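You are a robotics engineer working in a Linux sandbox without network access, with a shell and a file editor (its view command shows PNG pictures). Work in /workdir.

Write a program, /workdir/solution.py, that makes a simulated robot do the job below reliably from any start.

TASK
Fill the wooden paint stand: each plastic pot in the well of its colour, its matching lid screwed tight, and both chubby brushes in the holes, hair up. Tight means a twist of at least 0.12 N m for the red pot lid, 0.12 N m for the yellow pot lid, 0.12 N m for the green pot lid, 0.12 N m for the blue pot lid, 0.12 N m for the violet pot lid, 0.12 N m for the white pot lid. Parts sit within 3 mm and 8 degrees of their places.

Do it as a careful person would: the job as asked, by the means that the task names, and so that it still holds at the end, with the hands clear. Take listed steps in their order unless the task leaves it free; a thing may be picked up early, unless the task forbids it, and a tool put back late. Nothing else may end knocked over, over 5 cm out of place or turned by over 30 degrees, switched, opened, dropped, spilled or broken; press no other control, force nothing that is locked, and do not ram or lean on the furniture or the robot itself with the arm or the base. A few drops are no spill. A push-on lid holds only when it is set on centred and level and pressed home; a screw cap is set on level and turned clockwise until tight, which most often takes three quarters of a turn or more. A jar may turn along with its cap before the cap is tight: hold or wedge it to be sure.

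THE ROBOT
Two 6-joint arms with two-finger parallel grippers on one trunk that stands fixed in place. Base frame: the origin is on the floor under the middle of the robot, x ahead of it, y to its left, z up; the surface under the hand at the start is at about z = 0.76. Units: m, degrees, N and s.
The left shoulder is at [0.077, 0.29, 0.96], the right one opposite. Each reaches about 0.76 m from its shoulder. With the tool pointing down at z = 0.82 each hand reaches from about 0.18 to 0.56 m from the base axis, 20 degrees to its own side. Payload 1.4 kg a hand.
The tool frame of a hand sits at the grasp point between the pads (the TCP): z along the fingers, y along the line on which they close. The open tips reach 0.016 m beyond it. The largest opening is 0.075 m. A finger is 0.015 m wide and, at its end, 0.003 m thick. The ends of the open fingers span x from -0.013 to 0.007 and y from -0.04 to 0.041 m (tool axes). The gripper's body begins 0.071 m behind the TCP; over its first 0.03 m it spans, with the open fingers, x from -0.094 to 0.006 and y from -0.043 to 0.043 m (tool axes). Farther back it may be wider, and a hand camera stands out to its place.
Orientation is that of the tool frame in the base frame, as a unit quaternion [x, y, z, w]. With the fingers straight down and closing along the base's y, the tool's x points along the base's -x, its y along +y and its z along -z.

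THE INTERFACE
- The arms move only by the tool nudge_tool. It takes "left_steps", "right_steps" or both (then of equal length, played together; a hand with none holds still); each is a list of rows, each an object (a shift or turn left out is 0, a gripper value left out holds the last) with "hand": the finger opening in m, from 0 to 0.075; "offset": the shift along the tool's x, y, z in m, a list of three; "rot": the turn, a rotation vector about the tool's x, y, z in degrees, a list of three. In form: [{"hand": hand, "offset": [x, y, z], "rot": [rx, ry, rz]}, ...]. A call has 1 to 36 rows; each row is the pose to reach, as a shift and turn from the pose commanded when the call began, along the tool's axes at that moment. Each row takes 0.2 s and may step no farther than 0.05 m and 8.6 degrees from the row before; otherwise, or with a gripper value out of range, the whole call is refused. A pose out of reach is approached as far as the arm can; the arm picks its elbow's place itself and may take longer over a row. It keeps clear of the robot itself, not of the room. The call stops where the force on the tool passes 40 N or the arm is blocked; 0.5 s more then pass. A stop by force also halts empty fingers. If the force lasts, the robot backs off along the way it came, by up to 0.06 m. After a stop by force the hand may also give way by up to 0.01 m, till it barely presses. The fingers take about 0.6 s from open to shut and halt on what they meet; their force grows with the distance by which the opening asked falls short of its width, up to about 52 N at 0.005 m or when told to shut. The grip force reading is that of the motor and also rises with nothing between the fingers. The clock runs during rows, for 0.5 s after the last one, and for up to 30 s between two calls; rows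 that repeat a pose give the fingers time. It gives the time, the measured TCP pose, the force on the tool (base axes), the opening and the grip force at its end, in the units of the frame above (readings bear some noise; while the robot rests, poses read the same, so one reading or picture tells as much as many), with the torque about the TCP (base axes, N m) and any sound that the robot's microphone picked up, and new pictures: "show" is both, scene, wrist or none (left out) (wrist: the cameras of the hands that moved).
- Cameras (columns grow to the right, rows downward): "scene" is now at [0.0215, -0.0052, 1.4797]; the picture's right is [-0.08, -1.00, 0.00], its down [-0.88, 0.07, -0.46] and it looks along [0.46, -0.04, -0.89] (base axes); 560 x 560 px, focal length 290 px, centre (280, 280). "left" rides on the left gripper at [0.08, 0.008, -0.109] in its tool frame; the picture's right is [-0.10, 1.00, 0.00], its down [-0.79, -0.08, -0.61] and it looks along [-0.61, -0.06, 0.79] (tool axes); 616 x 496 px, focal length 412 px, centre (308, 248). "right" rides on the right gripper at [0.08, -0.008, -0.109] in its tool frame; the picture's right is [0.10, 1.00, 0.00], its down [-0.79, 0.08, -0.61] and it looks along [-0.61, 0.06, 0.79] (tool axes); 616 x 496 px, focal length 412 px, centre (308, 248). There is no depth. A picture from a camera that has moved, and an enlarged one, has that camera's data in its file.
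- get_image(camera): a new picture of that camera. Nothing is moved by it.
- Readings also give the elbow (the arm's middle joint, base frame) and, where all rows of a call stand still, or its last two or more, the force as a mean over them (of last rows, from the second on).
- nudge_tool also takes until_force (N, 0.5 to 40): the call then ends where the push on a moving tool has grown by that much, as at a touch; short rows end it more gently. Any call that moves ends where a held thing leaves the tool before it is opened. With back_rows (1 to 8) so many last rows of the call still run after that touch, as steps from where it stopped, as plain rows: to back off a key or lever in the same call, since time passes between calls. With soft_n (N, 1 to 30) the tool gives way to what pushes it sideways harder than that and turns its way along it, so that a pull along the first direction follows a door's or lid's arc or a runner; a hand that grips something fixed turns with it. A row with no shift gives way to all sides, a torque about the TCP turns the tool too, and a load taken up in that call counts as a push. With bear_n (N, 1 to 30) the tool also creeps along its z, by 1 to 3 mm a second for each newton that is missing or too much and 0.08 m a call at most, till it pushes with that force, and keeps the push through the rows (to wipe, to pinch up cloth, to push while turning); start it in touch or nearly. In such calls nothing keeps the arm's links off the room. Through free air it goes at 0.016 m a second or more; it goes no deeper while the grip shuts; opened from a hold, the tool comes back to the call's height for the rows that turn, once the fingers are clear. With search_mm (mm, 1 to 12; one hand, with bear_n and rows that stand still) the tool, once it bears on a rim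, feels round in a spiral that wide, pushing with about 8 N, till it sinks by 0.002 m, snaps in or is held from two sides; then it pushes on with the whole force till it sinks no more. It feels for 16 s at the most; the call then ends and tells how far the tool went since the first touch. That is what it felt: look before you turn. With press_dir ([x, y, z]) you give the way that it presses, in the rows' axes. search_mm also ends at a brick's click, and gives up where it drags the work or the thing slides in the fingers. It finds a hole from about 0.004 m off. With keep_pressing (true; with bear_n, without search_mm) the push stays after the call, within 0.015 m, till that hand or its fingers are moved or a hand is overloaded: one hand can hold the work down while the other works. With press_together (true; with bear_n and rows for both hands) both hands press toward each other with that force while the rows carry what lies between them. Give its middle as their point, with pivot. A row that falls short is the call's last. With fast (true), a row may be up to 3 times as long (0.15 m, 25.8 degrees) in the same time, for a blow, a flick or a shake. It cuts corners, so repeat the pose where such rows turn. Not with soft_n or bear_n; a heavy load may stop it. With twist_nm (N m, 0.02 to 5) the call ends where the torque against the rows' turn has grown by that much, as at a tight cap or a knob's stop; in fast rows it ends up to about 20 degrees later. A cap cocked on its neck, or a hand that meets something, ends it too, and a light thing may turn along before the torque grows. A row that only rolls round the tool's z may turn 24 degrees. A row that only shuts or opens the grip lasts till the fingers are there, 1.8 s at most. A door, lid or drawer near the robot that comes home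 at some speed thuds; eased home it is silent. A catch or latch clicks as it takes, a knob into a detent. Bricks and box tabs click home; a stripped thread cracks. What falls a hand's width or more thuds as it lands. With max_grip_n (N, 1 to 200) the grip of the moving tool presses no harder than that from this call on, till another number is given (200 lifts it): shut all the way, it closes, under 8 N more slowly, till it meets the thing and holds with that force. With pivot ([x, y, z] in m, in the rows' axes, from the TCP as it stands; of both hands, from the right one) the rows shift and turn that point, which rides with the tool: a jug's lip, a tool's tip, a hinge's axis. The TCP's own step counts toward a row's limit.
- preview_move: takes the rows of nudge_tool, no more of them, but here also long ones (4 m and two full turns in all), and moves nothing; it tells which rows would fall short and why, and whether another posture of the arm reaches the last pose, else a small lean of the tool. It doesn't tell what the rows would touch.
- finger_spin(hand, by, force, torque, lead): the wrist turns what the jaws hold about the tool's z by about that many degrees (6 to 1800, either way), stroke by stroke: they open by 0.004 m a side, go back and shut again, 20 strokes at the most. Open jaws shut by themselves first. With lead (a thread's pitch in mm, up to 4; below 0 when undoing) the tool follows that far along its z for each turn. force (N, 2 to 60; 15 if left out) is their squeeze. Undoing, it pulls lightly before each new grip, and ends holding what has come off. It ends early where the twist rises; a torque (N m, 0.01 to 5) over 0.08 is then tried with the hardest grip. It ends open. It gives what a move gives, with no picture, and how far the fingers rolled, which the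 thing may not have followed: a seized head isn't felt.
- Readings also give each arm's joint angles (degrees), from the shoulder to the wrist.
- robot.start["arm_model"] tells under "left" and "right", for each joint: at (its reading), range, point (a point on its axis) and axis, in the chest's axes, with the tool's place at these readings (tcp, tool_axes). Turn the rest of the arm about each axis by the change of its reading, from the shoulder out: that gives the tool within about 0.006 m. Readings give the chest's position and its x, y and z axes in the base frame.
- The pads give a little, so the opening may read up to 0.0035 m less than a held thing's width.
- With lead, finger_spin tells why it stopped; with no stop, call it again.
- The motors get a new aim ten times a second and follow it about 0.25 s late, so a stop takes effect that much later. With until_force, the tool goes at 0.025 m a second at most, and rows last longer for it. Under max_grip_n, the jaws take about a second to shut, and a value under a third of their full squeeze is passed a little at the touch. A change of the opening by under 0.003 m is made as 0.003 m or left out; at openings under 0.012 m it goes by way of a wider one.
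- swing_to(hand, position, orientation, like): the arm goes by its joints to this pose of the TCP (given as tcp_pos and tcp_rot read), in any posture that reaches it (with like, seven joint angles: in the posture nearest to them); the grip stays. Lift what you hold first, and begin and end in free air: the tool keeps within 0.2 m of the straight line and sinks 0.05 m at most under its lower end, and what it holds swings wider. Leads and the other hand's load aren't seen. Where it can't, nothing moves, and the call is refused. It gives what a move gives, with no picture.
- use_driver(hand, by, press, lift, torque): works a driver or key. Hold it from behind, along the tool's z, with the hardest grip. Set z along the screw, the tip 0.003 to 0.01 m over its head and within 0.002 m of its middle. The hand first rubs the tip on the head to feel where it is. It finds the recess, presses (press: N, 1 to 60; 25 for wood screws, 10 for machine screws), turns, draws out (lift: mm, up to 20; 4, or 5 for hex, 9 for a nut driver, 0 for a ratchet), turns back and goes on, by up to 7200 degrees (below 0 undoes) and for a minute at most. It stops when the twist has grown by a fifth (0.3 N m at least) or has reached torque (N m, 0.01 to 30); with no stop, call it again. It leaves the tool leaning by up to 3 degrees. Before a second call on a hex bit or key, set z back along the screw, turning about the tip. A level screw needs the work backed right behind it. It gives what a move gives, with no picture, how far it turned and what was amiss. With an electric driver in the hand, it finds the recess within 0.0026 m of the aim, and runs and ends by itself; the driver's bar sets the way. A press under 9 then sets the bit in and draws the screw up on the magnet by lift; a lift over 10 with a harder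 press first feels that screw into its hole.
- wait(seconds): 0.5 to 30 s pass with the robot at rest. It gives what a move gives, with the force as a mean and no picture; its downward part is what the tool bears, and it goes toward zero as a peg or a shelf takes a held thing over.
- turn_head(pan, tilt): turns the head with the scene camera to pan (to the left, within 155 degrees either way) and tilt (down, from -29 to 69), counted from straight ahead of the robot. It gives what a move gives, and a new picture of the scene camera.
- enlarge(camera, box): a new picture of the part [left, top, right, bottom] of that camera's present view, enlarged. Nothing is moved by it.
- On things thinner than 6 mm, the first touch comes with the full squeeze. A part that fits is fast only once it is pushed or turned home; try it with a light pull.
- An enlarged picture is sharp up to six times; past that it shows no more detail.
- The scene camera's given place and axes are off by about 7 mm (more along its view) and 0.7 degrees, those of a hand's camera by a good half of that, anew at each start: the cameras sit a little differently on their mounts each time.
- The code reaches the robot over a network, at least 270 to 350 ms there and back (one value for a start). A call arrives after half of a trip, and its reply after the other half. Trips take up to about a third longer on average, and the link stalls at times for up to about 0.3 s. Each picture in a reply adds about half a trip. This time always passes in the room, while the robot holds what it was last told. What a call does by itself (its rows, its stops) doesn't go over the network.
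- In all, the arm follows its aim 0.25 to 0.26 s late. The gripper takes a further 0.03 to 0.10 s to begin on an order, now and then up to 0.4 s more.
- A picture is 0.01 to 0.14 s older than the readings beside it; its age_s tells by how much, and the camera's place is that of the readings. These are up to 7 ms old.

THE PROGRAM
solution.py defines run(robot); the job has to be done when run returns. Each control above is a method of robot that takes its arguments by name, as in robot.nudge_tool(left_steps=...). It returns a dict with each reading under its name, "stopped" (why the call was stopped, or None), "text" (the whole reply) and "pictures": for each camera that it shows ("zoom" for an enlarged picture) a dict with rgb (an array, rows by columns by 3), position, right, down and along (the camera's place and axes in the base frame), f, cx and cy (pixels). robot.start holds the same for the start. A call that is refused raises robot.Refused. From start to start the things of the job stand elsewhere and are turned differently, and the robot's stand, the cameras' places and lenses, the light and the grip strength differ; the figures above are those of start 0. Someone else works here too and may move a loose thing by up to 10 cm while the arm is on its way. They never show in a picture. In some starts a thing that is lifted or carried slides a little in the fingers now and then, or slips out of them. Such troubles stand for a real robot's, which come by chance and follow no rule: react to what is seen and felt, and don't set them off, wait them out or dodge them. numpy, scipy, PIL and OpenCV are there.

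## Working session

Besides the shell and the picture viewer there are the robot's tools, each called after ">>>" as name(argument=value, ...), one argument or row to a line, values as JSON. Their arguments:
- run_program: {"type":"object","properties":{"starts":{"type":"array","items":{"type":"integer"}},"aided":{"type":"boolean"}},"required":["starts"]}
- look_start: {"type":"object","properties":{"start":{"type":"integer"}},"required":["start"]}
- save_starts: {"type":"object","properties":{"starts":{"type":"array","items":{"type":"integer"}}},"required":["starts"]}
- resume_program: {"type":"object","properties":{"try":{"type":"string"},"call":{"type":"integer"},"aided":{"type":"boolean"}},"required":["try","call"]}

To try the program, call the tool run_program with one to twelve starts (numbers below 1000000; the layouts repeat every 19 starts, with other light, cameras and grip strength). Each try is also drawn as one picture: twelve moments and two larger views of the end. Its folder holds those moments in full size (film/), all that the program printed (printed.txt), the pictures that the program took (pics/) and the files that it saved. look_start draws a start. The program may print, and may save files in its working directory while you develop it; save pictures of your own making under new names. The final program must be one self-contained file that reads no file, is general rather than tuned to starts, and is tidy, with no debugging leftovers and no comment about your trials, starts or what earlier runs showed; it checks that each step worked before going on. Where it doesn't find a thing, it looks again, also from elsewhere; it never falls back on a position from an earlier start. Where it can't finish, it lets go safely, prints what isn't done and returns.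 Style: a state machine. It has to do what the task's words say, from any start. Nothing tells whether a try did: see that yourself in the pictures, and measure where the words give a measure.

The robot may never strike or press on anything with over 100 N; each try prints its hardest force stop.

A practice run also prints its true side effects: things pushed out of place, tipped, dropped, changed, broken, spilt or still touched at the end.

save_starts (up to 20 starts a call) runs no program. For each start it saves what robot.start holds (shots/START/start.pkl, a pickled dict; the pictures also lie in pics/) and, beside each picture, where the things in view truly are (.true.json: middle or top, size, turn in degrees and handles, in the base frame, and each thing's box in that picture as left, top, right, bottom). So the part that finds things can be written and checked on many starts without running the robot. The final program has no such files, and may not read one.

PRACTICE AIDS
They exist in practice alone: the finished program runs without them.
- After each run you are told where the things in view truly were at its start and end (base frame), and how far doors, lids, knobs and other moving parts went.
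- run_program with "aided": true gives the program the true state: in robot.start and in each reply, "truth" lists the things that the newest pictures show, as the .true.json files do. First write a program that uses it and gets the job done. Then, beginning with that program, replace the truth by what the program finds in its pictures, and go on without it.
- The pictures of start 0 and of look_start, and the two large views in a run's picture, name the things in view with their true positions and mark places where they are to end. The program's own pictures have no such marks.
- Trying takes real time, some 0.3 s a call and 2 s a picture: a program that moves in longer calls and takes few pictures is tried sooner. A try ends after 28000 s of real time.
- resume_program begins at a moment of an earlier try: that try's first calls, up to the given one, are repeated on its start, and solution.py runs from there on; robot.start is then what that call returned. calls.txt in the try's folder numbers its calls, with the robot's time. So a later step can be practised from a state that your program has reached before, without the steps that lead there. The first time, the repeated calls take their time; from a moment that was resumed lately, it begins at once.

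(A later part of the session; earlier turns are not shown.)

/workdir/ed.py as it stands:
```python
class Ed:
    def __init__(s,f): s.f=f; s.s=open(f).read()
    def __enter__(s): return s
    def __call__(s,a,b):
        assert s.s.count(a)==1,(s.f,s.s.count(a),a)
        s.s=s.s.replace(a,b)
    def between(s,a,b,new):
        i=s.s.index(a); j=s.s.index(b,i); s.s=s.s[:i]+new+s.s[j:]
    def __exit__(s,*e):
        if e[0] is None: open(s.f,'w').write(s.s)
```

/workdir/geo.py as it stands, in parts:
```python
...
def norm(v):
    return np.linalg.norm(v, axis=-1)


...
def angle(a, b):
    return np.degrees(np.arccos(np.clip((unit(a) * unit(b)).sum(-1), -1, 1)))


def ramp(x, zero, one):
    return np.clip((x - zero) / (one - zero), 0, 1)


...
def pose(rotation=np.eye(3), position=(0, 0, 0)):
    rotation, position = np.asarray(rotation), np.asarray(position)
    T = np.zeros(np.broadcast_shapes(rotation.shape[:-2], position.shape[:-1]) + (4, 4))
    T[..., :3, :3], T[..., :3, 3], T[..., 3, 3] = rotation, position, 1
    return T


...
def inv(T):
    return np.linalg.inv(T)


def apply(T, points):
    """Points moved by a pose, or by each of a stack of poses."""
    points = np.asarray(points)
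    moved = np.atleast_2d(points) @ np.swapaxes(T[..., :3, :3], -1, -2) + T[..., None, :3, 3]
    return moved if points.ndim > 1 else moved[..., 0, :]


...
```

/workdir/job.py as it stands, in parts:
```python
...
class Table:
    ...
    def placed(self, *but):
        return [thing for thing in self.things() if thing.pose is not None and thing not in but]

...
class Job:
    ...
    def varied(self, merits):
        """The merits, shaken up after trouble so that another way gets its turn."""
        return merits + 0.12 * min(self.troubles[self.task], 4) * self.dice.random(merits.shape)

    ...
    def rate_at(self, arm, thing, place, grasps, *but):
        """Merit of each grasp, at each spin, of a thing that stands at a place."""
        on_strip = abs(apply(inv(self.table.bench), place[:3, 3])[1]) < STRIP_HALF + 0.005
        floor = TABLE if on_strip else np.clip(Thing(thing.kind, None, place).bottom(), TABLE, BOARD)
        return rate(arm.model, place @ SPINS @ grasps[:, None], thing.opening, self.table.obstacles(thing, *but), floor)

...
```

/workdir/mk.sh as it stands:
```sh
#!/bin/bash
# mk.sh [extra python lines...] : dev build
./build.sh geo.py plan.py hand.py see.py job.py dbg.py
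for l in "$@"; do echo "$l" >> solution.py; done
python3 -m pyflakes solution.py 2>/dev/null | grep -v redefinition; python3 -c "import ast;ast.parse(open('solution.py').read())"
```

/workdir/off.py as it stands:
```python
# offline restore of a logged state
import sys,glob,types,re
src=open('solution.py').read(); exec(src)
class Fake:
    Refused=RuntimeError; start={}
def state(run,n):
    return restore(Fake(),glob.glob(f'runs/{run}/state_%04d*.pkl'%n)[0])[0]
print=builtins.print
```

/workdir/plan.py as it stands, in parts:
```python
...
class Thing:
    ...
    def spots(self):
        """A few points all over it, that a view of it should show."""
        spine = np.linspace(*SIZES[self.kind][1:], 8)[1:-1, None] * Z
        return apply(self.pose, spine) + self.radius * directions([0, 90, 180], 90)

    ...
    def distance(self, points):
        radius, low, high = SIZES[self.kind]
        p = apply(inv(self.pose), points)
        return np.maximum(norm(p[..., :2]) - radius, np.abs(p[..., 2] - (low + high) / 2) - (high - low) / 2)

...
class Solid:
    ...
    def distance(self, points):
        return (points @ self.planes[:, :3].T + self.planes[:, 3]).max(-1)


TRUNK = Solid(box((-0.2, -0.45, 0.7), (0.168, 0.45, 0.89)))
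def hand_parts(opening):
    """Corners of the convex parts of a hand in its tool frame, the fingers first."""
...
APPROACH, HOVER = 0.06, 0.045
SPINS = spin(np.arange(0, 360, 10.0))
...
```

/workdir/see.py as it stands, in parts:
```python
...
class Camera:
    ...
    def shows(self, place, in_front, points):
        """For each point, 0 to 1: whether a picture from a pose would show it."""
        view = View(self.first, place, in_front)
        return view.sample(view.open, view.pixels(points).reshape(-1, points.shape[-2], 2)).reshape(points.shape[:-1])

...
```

View /workdir/v/a.png

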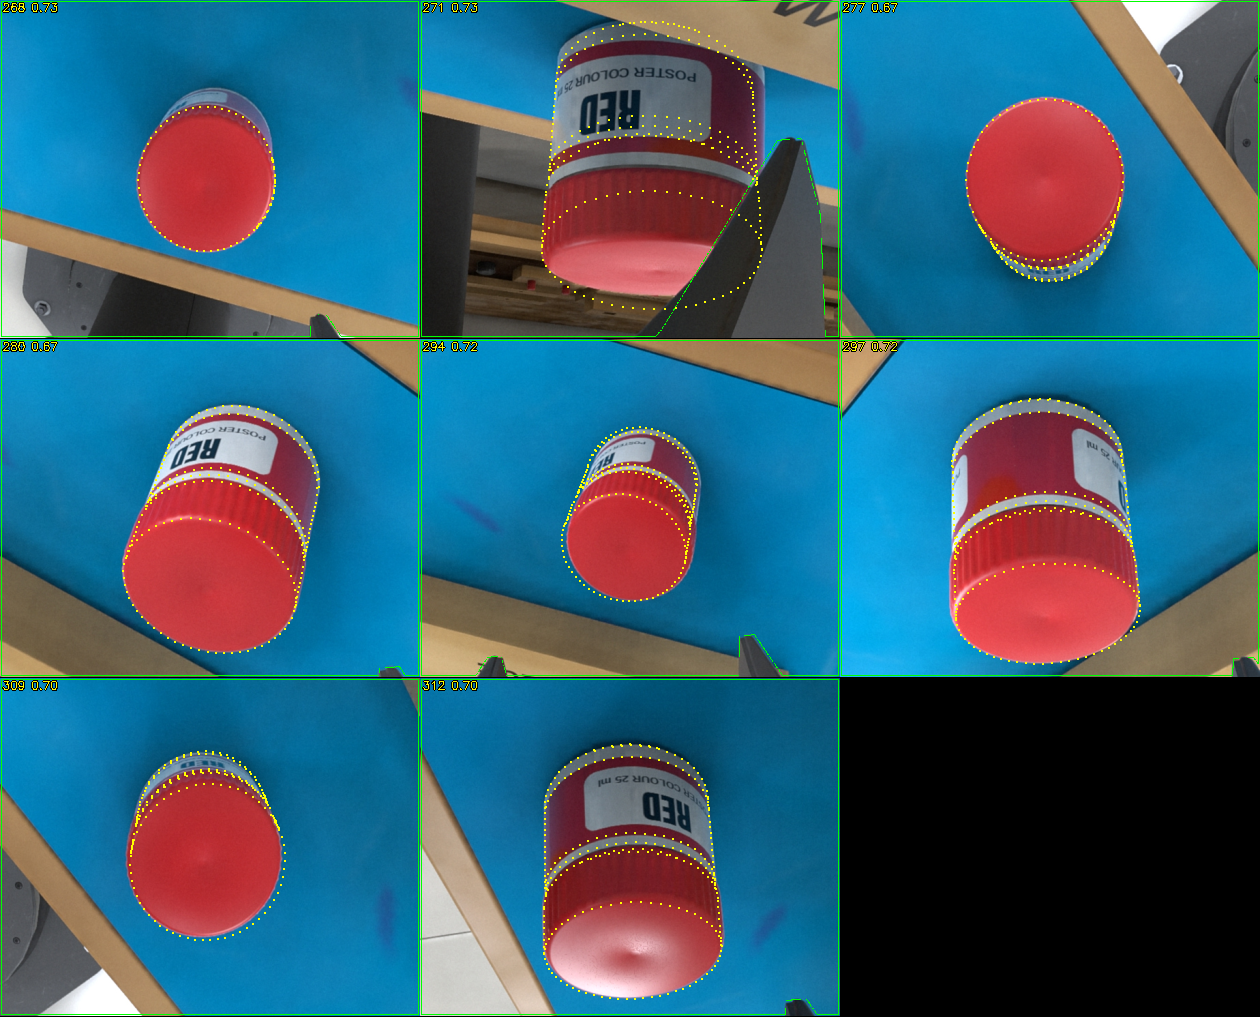

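```bash
cd /workdir && cat > e1.py <<'EOF'
from ed import Ed
with Ed('job.py') as e:
    e("""        if thing.kind == 'brush':
            axis = thing.pose[:3, 2]
            apart = 90 - np.abs(90 - angle(np.cross(ways, axis), np.cross(eye - target, axis)))
            sides = ramp(apart, 10, 55) * ramp(norm(np.cross(ways, axis)), 0.4, 0.85)
        else:
            sides = ramp(angle(ways, eye - target), 10, 38)
""","""        across = np.cross(ways, thing.pose[:3, 2])
        if thing.kind == 'brush':
            apart = 90 - np.abs(90 - angle(across, np.cross(eye - target, thing.pose[:3, 2])))
            sides = ramp(apart, 10, 55) * ramp(norm(across), 0.4, 0.85)
        else:
            sides = ramp(angle(ways, eye - target), 10, 38) * ramp(norm(across), 0, 0.45)
""")
EOF
python3 e1.py; sed -n 8,42p runs/060_start162/log.txt | cut -c1-150; python3 rv.py 060_start162 50-75
```

```text
  #54 rest red pot 1  [550.  323.2 781.9] m0.70 err [-3.1  0.8  3.9] tilt 90/90
  #57 rest red pot 2 WEAK [550.  323.2 781.9] m0.50 err [-3.1  0.8  3.9] tilt 90/90
trouble: the red pot is not seen where it should be
#57 recover red t=163 real=195
#57 survey red t=163 real=195
  lost []
#62 stage_pot red t=172 real=207
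  #66 rest red pot 1  [550.4 322.  782.5] m0.58 err [-2.8 -0.4  4.5] tilt 90/90
  #69 rest red pot 2 WEAK [550.4 322.  782.5] m0.51 err [-2.8 -0.4  4.5] tilt 90/90
trouble: the red pot is not seen where it should be
#69 recover red t=193 real=219
#69 survey red t=193 real=220
  lost ['red pot']
#74 seek red t=202 real=228
trouble: not found: red pot
#109 recover red t=277 real=268
#109 survey red t=277 real=268
  lost []
#113 stage_pot green t=283 real=275
  #117 rest green pot 1  [391.3 420.  788.5] m0.90 err [-1.8  2.5  1.5] tilt 0/0
  #120 rest green pot 2  [390.2 420.3 789.2] m0.86 err [-2.9  2.8  2.2] tilt 0/0
  #127 take left green pot grip [-1.9  0.   3.2] lean 0/-0.0 w 34.5
  #130 held left green pot 1  moved [-1.2 -0.1  0.3] 1.1 deg m0.91 err [-2.8  1.5  1.6] tilt 1/1
  #133 held left green pot 1  moved [-0.1 -0.   0.2] 0.0 deg m0.90 err [-0.6 -1.7 -0.6] tilt 0/2
  #139 down left [330.3 -44.  779. ]
#139 set_lid green t=335 real=298
  #145 rest green lid 1  [ 490.5 -320.3  775.9] m0.97 err [ 0.3 -1.8  1.9] tilt 0/0
  #148 rest green lid 2  [ 490.8 -319.8  773.7] m0.96 err [ 0.6 -1.3 -0.3] tilt 0/0
  #155 take right green lid grip [-0.4 -0.  12.1] lean -0/-0.0 w 35.5
  #158 held right green lid 1  moved [ 0.   0.1 -0.4] 1.0 deg m0.96 err [ 0.6 -0.8 -0. ] tilt 1/1
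  #161 held right green lid 1  moved [ 0.1 -0.  -0.1] 0.6 deg m0.93 err [-0.6 -0.3 -0.8] tilt 1/1
  #163 rest green pot 1  [330.2 -43.7 779.6] m0.89 err [-0.9 -0.2  0.6] tilt 0/0
  #173 INSERT right green lid True h -1.5 [ 0.9 -0.1 -1.5] tilt 0.4 grip [-0.3  0.1 11.6] lean -2/0.2 w 35.5 lands 6 beside [0. 0.]
#175 screw_lid green t=401 real=331
  #220 HANGS True 0.98
```

View /workdir/v/a.png

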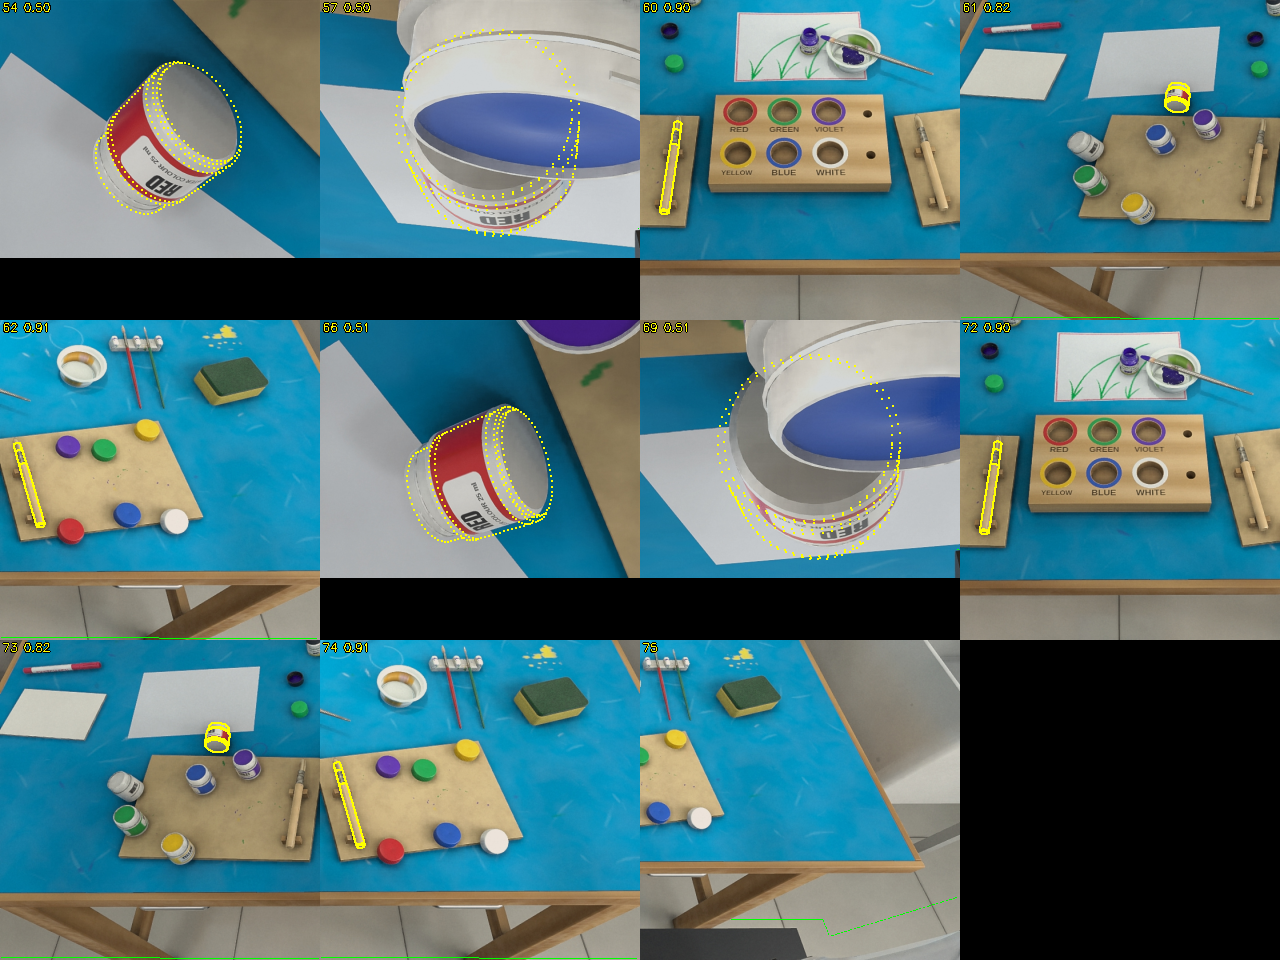

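```bash
cd /workdir && cat > e1.py <<'EOF'
from ed import Ed
with Ed('plan.py') as e:
    e('''# Middle lines of the upper arm''','''def in_sight(points, eyes, obstacles):
    """For each eye and point, 0 to 1: whether no obstacle is in between."""
    rays = points + np.linspace(0.1, 0.9, 17)[:, None, None, None] * (eyes[:, None] - points)
    gaps = np.min([obstacle.distance(rays.reshape(-1, 3)) for obstacle in obstacles], 0)
    return ramp(gaps, 0, 0.008).reshape(rays.shape[:-1]).min(0)


# Middle lines of the upper arm''')
with Ed('job.py') as e:
    e.between("        rays = points + np.linspace(0.1, 0.9, 17)","        across = np.cross(ways","""        open_air = in_sight(points, target + 0.21 * ways, [obstacle for obstacle in obstacles if obstacle is not thing])
        seen = open_air[:, None] * self.cameras[arm.side].shows(mount, hand_parts(arm.opening)[:5], apply(inv(tools), points))
""")
    e("""        totals = self.varied(np.array([self.rate_at(arm, thing, thing.pose, grasps) + (merits + prospects[arm])[:, None] for arm in self.arms]))
""","""        eyes = apply(thing.pose @ SPINS @ grasps[:, None], CAMERA_FROM_TOOL - APPROACH * Z)
        seen = in_sight(thing.spots(), eyes.reshape(-1, 3), [TRUNK, *self.table.placed(thing)]).mean(1).reshape(eyes.shape[:2])
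        totals = [self.rate_at(arm, thing, thing.pose, grasps) + (merits + prospects[arm])[:, None] for arm in self.arms]
        totals = self.varied(totals + 1.5 * seen)
""")
with Ed('plan.py') as e:
    e("APPROACH, HOVER = 0.06, 0.045\n","APPROACH, HOVER = 0.06, 0.045\nCAMERA_FROM_TOOL = np.array([0.08, 0, -0.109])\n")
    e("apply(tool, [0.08, 0, -0.109 - APPROACH])","apply(tool, CAMERA_FROM_TOOL - APPROACH * Z)")
EOF
cat ed.py; python3 e1.py; grep -n "open_air" -B4 -A6 job.py | head -40; grep -h "INSERT.*brush" runs/060_*/log.txt | cut -c1-170
```

```text
class Ed:
    def __init__(s,f): s.f=f; s.s=open(f).read()
    def __enter__(s): return s
    def __call__(s,a,b):
        assert s.s.count(a)==1,(s.f,s.s.count(a),a)
        s.s=s.s.replace(a,b)
    def between(s,a,b,new):
        i=s.s.index(a); j=s.s.index(b,i); s.s=s.s[:i]+new+s.s[j:]
    def __exit__(s,*e):
        if e[0] is None: open(s.f,'w').write(s.s)
178-        """A way, if there is one, to see some points at a thing from another side than an eye does, with the arm close to a pose."""
179-        target, mount, ways, obstacles = points.mean(0), arm.model.mount, directions(tilts, 15), self.obstacles(arm)
180-        sight = pose(along(CLEAR_SIGHT, np.zeros(3))[:3, :3], mount[:3, 3])
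181-        tools = along(-ways, target)[:, None] @ SPINS[::2] @ shift(-0.21 * Z) @ inv(sight)
182:        open_air = in_sight(points, target + 0.21 * ways, [obstacle for obstacle in obstacles if obstacle is not thing])
183:        seen = open_air[:, None] * self.cameras[arm.side].shows(mount, hand_parts(arm.opening)[:5], apply(inv(tools), points))
184-        across = np.cross(ways, thing.pose[:3, 2])
185-        if thing.kind == 'brush':
186-            apart = 90 - np.abs(90 - angle(across, np.cross(eye - target, thing.pose[:3, 2])))
187-            sides = ramp(apart, 10, 55) * ramp(norm(across), 0.4, 0.85)
188-        else:
189-            sides = ramp(angle(ways, eye - target), 10, 38) * ramp(norm(across), 0, 0.45)
  #1326 INSERT left chubby brush True h 0.3 [ 1.3 -0.6  0.3] tilt 0.9 grip [44.7  0.6 13.4] lean -82/0.1 w 10.0 lands 4 beside [0. 0.]
  #1399 INSERT right chubby brush True h -1.3 [ 2.1 -1.3 -1.3] tilt 1.1 grip [41.9 -0.6 12. ] lean -78/0.3 w 10.3 lands 7 beside [0. 0.]
  #1196 INSERT left chubby brush True h -1.0 [ 2.8 -2.6 -1. ] tilt 1.5 grip [42.5  2.5 16.5] lean -82/0.4 w 10.1 lands 7 beside [0. 0.]
  #1259 INSERT right chubby brush True h -1.0 [ 0.7  1.6 -1. ] tilt 1.6 grip [43.3  0.1 14.3] lean -83/-0.1 w 10.1 lands 5 beside [0. 0.]
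  #1465 INSERT left chubby brush False h 20.9 [-1.1  0.3 34. ] tilt 0.5 grip [18.6  0.2  0.4] lean 52/0.5 w 10.5 lands 9 beside [0. 0.]
  #1483 INSERT left chubby brush True h 1.0 [0.6 1.5 1. ] tilt 0.2 grip [15.4  0.8 -0.3] lean 53/1.8 w 10.5 lands 2 beside [0. 0.]
  #1547 INSERT left chubby brush True h -1.4 [ 0.7 -2.4 -1.4] tilt 1.4 grip [43.5 -0.  10.9] lean -83/0.8 w 10.0 lands 5 beside [0. 0.]
  #1567 INSERT left chubby brush False h 20.7 [-0.8 -0.9 38.9] tilt 0.4 grip [41.  -0.6  8. ] lean -82/-0.2 w 10.2 lands 4 beside [0. 0.]
  #1585 INSERT left chubby brush True h -1.2 [ 1.3 -0.6 -1.2] tilt 0.9 grip [41.2  0.4  7.5] lean -83/-0.2 w 10.2 lands 2 beside [0. 0.]
  #1650 INSERT right chubby brush True h -0.8 [ 0.3  1.9 -0.8] tilt 1.9 grip [ 1.4 -1.5 12.3] lean -75/-0.4 w 10.7 lands 5 beside [0. 0.]
  #1608 INSERT left chubby brush True h 0.1 [ 0.9 -1.3  0.1] tilt 1.0 grip [43.8  1.6 11.9] lean -83/0.7 w 9.9 lands 6 beside [0. 0.]
  #1671 INSERT right chubby brush True h -1.0 [ 0.8  0.4 -1. ] tilt 1.3 grip [43.9 -1.5 17.1] lean -83/0.0 w 10.1 lands 5 beside [0. 0.]
  #1921 INSERT left chubby brush True h -1.1 [-0.1 -1.6 -1.1] tilt 0.7 grip [40.   2.6 19.9] lean -82/-0.4 w 10.0 lands 4 beside [0. 0.]
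  #2004 INSERT right chubby brush True h -1.1 [ 1.3  1.7 -1.1] tilt 1.3 grip [47.3 -0.7 14. ] lean -81/-0.6 w 10.3 lands 7 beside [0. 0.]
  #1376 INSERT right chubby brush True h -0.0 [ 2.1  2.  -0. ] tilt 1.3 grip [46.4 -2.9 17.8] lean -83/-0.3 w 10.1 lands 5 beside [0. 0.]
  #1449 INSERT right chubby brush False h 20.0 [-2.9  1.1 39.9] tilt 0.7 grip [-18.2  -1.2  -4. ] lean -68/1.3 w 11.0 lands 6 beside [0. 0.]
  #1474 INSERT right chubby brush False h 19.1 [-2.4 -0.5 40.2] tilt 1.1 grip [-17.4  -2.5  -3.5] lean -71/0.6 w 11.0 lands 2 beside [0. 0.]
  #1516 INSERT left chubby brush False h 20.5 [-3.1 -2.9 33.9] tilt 0.9 grip [38.6  2.4 26.6] lean -68/-0.7 w 10.1 lands 4 beside [2. 0.]
  #1546 INSERT left chubby brush False h 19.8 [-1.9  2.4 34.5] tilt 0.5 grip [38.9  0.8 27.6] lean -69/-0.2 w 10.1 lands 5 beside [-2.  0.]
  #1567 INSERT left chubby brush False h 19.5 [-0.3  1.2 33.7] tilt 0.9 grip [40.   2.2 24.6] lean -71/-0.1 w 10.1 lands 2 beside [0. 2.]
  #1604 INSERT left chubby brush True h -1.9 [ 0.9 -0.8 -1.9] tilt 0.4 grip [40.1  0.8 23.2] lean -75/-0.1 w 10.1 lands 3 beside [0. 0.]
  #1287 INSERT right chubby brush True h -0.3 [ 1.4  1.9 -0.3] tilt 1.6 grip [43.9 -1.3 10.5] lean -83/0.3 w 10.1 lands 4 beside [0. 0.]
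  #1347 INSERT left chubby brush True h -1.2 [ 1.4 -1.7 -1.2] tilt 1.2 grip [42.2  1.5 10.5] lean -82/0.0 w 10.1 lands 5 beside [0. 0.]
  #1374 INSERT right chubby brush True h -0.8 [ 0.4  1.1 -0.8] tilt 0.7 grip [43.5 -1.  12. ] lean -82/0.4 w 10.3 lands 9 beside [0. 0.]
  #1435 INSERT right chubby brush True h -1.7 [-0.1 -0.2 -1.7] tilt 1.2 grip [41.7 -0.9  4.5] lean -91/0.5 w 10.3 lands 5 beside [0. 0.]
  #1534 INSERT left chubby brush True h -0.2 [ 1.8 -1.4 -0.2] tilt 0.9 grip [48.7  1.3 12.4] lean -84/0.1 w 10.1 lands 5 beside [0. 0.]
  #1599 INSERT right chubby brush True h -1.4 [ 0.4  3.3 -1.4] tilt 1.2 grip [44.4 -0.7 19.8] lean -76/-0.3 w 10.1 lands 5 beside [0. 0.]
  #1452 INSERT right chubby brush True h -1.1 [ 0.1 -0.4 -1.1] tilt 0.3 grip [25.1 -1.4 38.8] lean -37/0.4 w 10.1 lands 7 beside [0. 0.]
  #1537 INSERT right chubby brush False h 18.9 [-0.4  0.1 39.2] tilt 0.3 grip [44.3 -3.1  7.7] lean -93/0.6 w 10.1 lands 8 beside [0. 0.]
  #1584 INSERT left chubby brush False h 21.7 [-1.2 -0.7 29.6] tilt 1.1 grip [-19.1   3.3   4.8] lean -68/-0.4 w 10.6 lands 6 beside [2. 0.]
  #1602 INSERT left chubby brush True h 0.1 [0.2 0.9 0.1] tilt 1.0 grip [-18.8   0.7   4.8] lean -68/-0.4 w 10.6 lands 2 beside [-2.  0.]
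  #1526 INSERT left chubby brush True h -1.1 [ 1.8 -1.1 -1.1] tilt 0.8 grip [41.1  1.8  9.7] lean -83/0.9 w 10.0 lands 4 beside [0. 0.]
  #1593 INSERT right chubby brush True h -2.2 [-0.1  0.3 -2.2] tilt 1.3 grip [-12.9  -3.5   2.5] lean -67/-1.4 w 10.8 lands 5 beside [0. 0.]
```

```bash
cd /workdir && awk '/plant_brush/{f=1} f' runs/060_start166/log.txt | cut -c1-170 | head -70
```

```text
#1337 plant_brush chubby brush t=2372 real=1461
  #1342 rest chubby brush 1  [360.5 139.4 785.1] m0.79 err [-1.5  0.2  1.1] tilt 92/90
  #1345 rest chubby brush 2  [361.6 139.3 784.2] m0.74 err [-0.4  0.2  0.2] tilt 91/90
  #1352 take right chubby brush grip [42.3 -0.  17.4] lean -83/-0.0 w 9.9
  #1361 anchor [-0.5  0.5  0. ] [-0.1 -0.1  0. ]
  #1365 anchor [ 1.   2.1 -0.3] [-0.3  0.   0.1]
  #1367 held right chubby brush 2  moved [ 4.2 -2.9  0.5] 0.4 deg m0.95 err [ 0.7 -0.5 -0.9] tilt 1/0
  #1376 INSERT right chubby brush True h -0.0 [ 2.1  2.  -0. ] tilt 1.3 grip [46.4 -2.9 17.8] lean -83/-0.3 w 10.1 lands 5 beside [0. 0.]
  #1381 anchor [0.2 1.4 0.4] [-0.1  0.   0.1]
  #1385 anchor [ 1.6  2.9 -0.2] [-0.   0.   0.1]
  INSPECT chubby brush 0.83 [ 1.2  1.4 -0.9] tilt 1.4
  SEATED chubby brush off [0.4 0.2 1. ] tilt 0
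#1390 inspect_brush chubby brush t=2499 real=1536
  #1393 anchor [ 0.2 -0.5 -0.3] [ 0.2  0.2 -0.2]
  #1397 anchor [-0.8  1.6 -1.4] [-0.1  0.2 -0.1]
  INSPECT chubby brush 0.92 [ 0.4 -0.2 -0.7] tilt 0.1
#1399 survey chubby brush t=2526 real=1547
  INSPECT red jar 0.67 [-1.4  0.7 -0.1] tilt 2.6
  INSPECT green jar 0.73 [-2.   0.1 -0.1] tilt 3.0
  INSPECT violet jar 0.75 [-1.5 -0.4 -0.1] tilt 4.1
  INSPECT yellow jar 0.66 [-2.3  0.4 -0.1] tilt 3.5
  INSPECT blue jar 0.76 [-2.2 -0.6 -0.1] tilt 5.4
  INSPECT white jar 0.79 [-1.5  0.6 -0.1] tilt 1.5
  INSPECT chubby brush 0.55 [-0.6  0.1 -0.1] tilt 0.4
  lost []
#1402 plant_brush chubby brush t=2526 real=1554
  #1407 rest chubby brush 1  [ 373.2 -234.1  782.7] m0.77 err [-1.8  3.7 -1.3] tilt 90/90
  #1411 rest chubby brush 2  [ 372.2 -238.4  784.6] m0.79 err [-2.8 -0.5  0.6] tilt 90/90
  #1418 take right chubby brush grip [-19.5   0.   -3.2] lean -67/0.0 w 11.0
  #1427 anchor [-0.1  1.3  0.9] [-0.1 -0.  -0.1]
  #1431 anchor FAILED
  #1435 anchor [0.  1.6 0.7] [-0.1  0.   0. ]
  #1437 held right chubby brush 2  moved [ 1.3 -1.2 -0.7] 1.4 deg m0.82 err [-0.8  0.1 -0.5] tilt 2/0
  #1446 LAG right cmd [ 379.3 -159.7  817.2] read [ 383.1 -154.1  848. ] deg [-1.  -6.2 -0.8] q [  0.6  21.2 133.8   0.5 -69.7 -62.3]
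  #1447 LAG right cmd [ 379.3 -159.7  817.2] read [ 384.6 -152.   848.4] deg [-1.6 -7.3 -1.7] q [  0.6  22.  133.3   0.4 -70.9 -63.3]
  #1449 INSERT right chubby brush False h 20.0 [-2.9  1.1 39.9] tilt 0.7 grip [-18.2  -1.2  -4. ] lean -68/1.3 w 11.0 lands 6 beside [0. 0.]
  #1456 anchor [0.6 1.9 0.6] [-0.2 -0.   0. ]
  #1460 anchor FAILED
  #1464 anchor [-0.8  0.6  0.5] [-0.2 -0.1 -0.1]
  #1466 held right chubby brush 2  moved [ 0.8 -1.3  0.5] 3.6 deg m0.85 err [ 0.3 -1.2 -2.5] tilt 4/4
  #1471 LAG right cmd [ 377.5 -159.5  817.1] read [ 380.1 -153.9  848. ] deg [-1.6 -6.7 -0.8] q [ -0.5  22.5 135.7  -4.5 -73.7 -61.5]
  #1472 LAG right cmd [ 377.5 -159.4  817.2] read [ 381.7 -151.8  848.2] deg [-1.9 -7.1 -2. ] q [ -0.2  22.9 135.4  -4.9 -74.1 -62.2]
  #1474 INSERT right chubby brush False h 19.1 [-2.4 -0.5 40.2] tilt 1.1 grip [-17.4  -2.5  -3.5] lean -71/0.6 w 11.0 lands 2 beside [0. 0.]
  #1480 held right chubby brush 1  moved [-3.3  4.   2.6] 4.8 deg m0.58 err [-3.8  2.3  0. ] tilt 5/3
  #1484 held right chubby brush 2  moved [-0.5  1.  -0.2] 3.0 deg m0.71 err [-0.2 -1.2 -1. ] tilt 3/3
  #1491 take left chubby brush grip [37.6  0.  27.6] lean -67/-0.0 w 10.1
  #1491 met at [-120.3  -34.8  870. ] axis [ 0. -0.  1.]
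  #1503 anchor [ 0.2 -1.2 -1.5] [ 0.1  0.1 -0.4]
  #1507 anchor [-1.   0.4 -1.4] [ 0.2 -0.1  0.1]
  #1508 held left chubby brush 2  moved [ 0.9  2.4 -1. ] 0.8 deg m0.75 err [-0.8 -0.  -1.6] tilt 1/0
  #1514 LAG left cmd [ 391.9 -131.6  867.1] read [ 398.5 -148.   901.2] deg [ 0.  -5.6  3.8] q [-42.6  37.2  95.5  -9.3  44.   28. ]
  #1516 INSERT left chubby brush False h 20.5 [-3.1 -2.9 33.9] tilt 0.9 grip [38.6  2.4 26.6] lean -68/-0.7 w 10.1 lands 4 beside [2. 0.]
  #1523 anchor [ 0.3 -1.  -1.3] [ 0.3  0.1 -0.4]
  #1527 anchor [-1.1 -0.3 -0.4] [0.2 0.1 0.4]
  #1529 held left chubby brush 2  moved [ 0.3 -1.6  1. ] 1.0 deg m0.78 err [-0.6  0.1 -1.9] tilt 1/1
  #1544 LAG left cmd [ 394.9 -125.2  867.1] read [ 400.9 -140.8  901.5] deg [-0.  -5.4  3.7] q [-41.9  36.2  97.7 -11.1  44.2  28.7]
  #1546 INSERT left chubby brush False h 19.8 [-1.9  2.4 34.5] tilt 0.5 grip [38.9  0.8 27.6] lean -69/-0.2 w 10.1 lands 5 beside [-2.  0.]
  #1549 GLIDE left worst [ 1.4 -0.9  8. ] of [8.2 1.3]
  #1553 anchor [ 0.2 -0.7 -1.3] [ 0.3  0.1 -0.4]
  #1557 anchor [-0.7 -0.7 -0.5] [0.2 0.1 0.3]
  #1559 held left chubby brush 2  moved [ 1.1  1.5 -3. ] 2.7 deg m0.80 err [-1.   0.3 -1.6] tilt 3/3
  #1564 LAG left cmd [ 396.  -128.5  865.4] read [ 397.  -142.3  900.4] deg [ 0.6 -5.2  2.8] q [-41.7  36.4  99.8 -16.1  45.6  25.4]
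  #1565 LAG left cmd [ 396.  -128.5  865.5] read [ 401.5 -145.3  900.8] deg [ 0.1 -5.5  4. ] q [-41.8  37.1  99.  -16.7  45.3  26.1]
  #1567 INSERT left chubby brush False h 19.5 [-0.3  1.2 33.7] tilt 0.9 grip [40.   2.2 24.6] lean -71/-0.1 w 10.1 lands 2 beside [0. 2.]
  #1574 anchor [ 0.1 -1.  -1.7] [ 0.2  0.1 -0.5]
  #1578 anchor [-1.  -0.4 -0.1] [0.2 0.1 0.4]
  #1580 held left chubby brush 2  moved [ 1.2 -0.8 -2.9] 4.6 deg m0.80 err [-0.7  0.7 -2.3] tilt 5/5
trouble: the chubby brush does not go into its hole
#1580 recover chubby brush t=2957 real=1819
#1580 survey chubby brush t=2957 real=1819
```

```bash
cd /workdir && ./mk.sh "STOP=lambda J,n:sum(J.troubles.values())>16" "FORCE=24"; (OMP_NUM_THREADS=1 timeout 560 python3 dry.py 060_start160 060_start162 060_start163 060_start170 > o1.txt 2>&1 & OMP_NUM_THREADS=1 timeout 560 python3 dry.py 060_start171 060_start165 059_start152 059_start148 > o2.txt 2>&1; wait); cat o1.txt o2.txt | grep -v twirl
```

```text
060_start160 done 8 {'pick_up': 15, 'set_down': 7, 'meet': 6} worst 24 88 s
060_start162 done 8 {'pick_up': 18, 'meet': 7, 'set_down': 10} worst 25 119 s
060_start163 done 8 {'pick_up': 15, 'set_down': 7, 'meet': 6} worst 4 140 s
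060_start170 done 8 {'pick_up': 18, 'set_down': 10, 'meet': 7} worst 13 103 s
060_start171 done 8 {'pick_up': 14, 'set_down': 6, 'meet': 8} worst 9 88 s
     TIGHT links 9 hands 1000 left green ['go2', 'glide'] (9, 13) 30 [-41.   7. 151.   8.  -9.  49.]
060_start165 done 8 {'pick_up': 15, 'set_down': 7, 'meet': 6} worst 28 84 s
059_start152 done 8 {'pick_up': 14, 'set_down': 6, 'meet': 8} worst 16 138 s
059_start148 done 8 {'pick_up': 15, 'meet': 7, 'set_down': 7} worst 19 111 s
```

```bash
cd /workdir && mkdir -p old/v13 && cp geo.py plan.py hand.py see.py job.py dbg.py old/v13/
```

```text
(no output)
```

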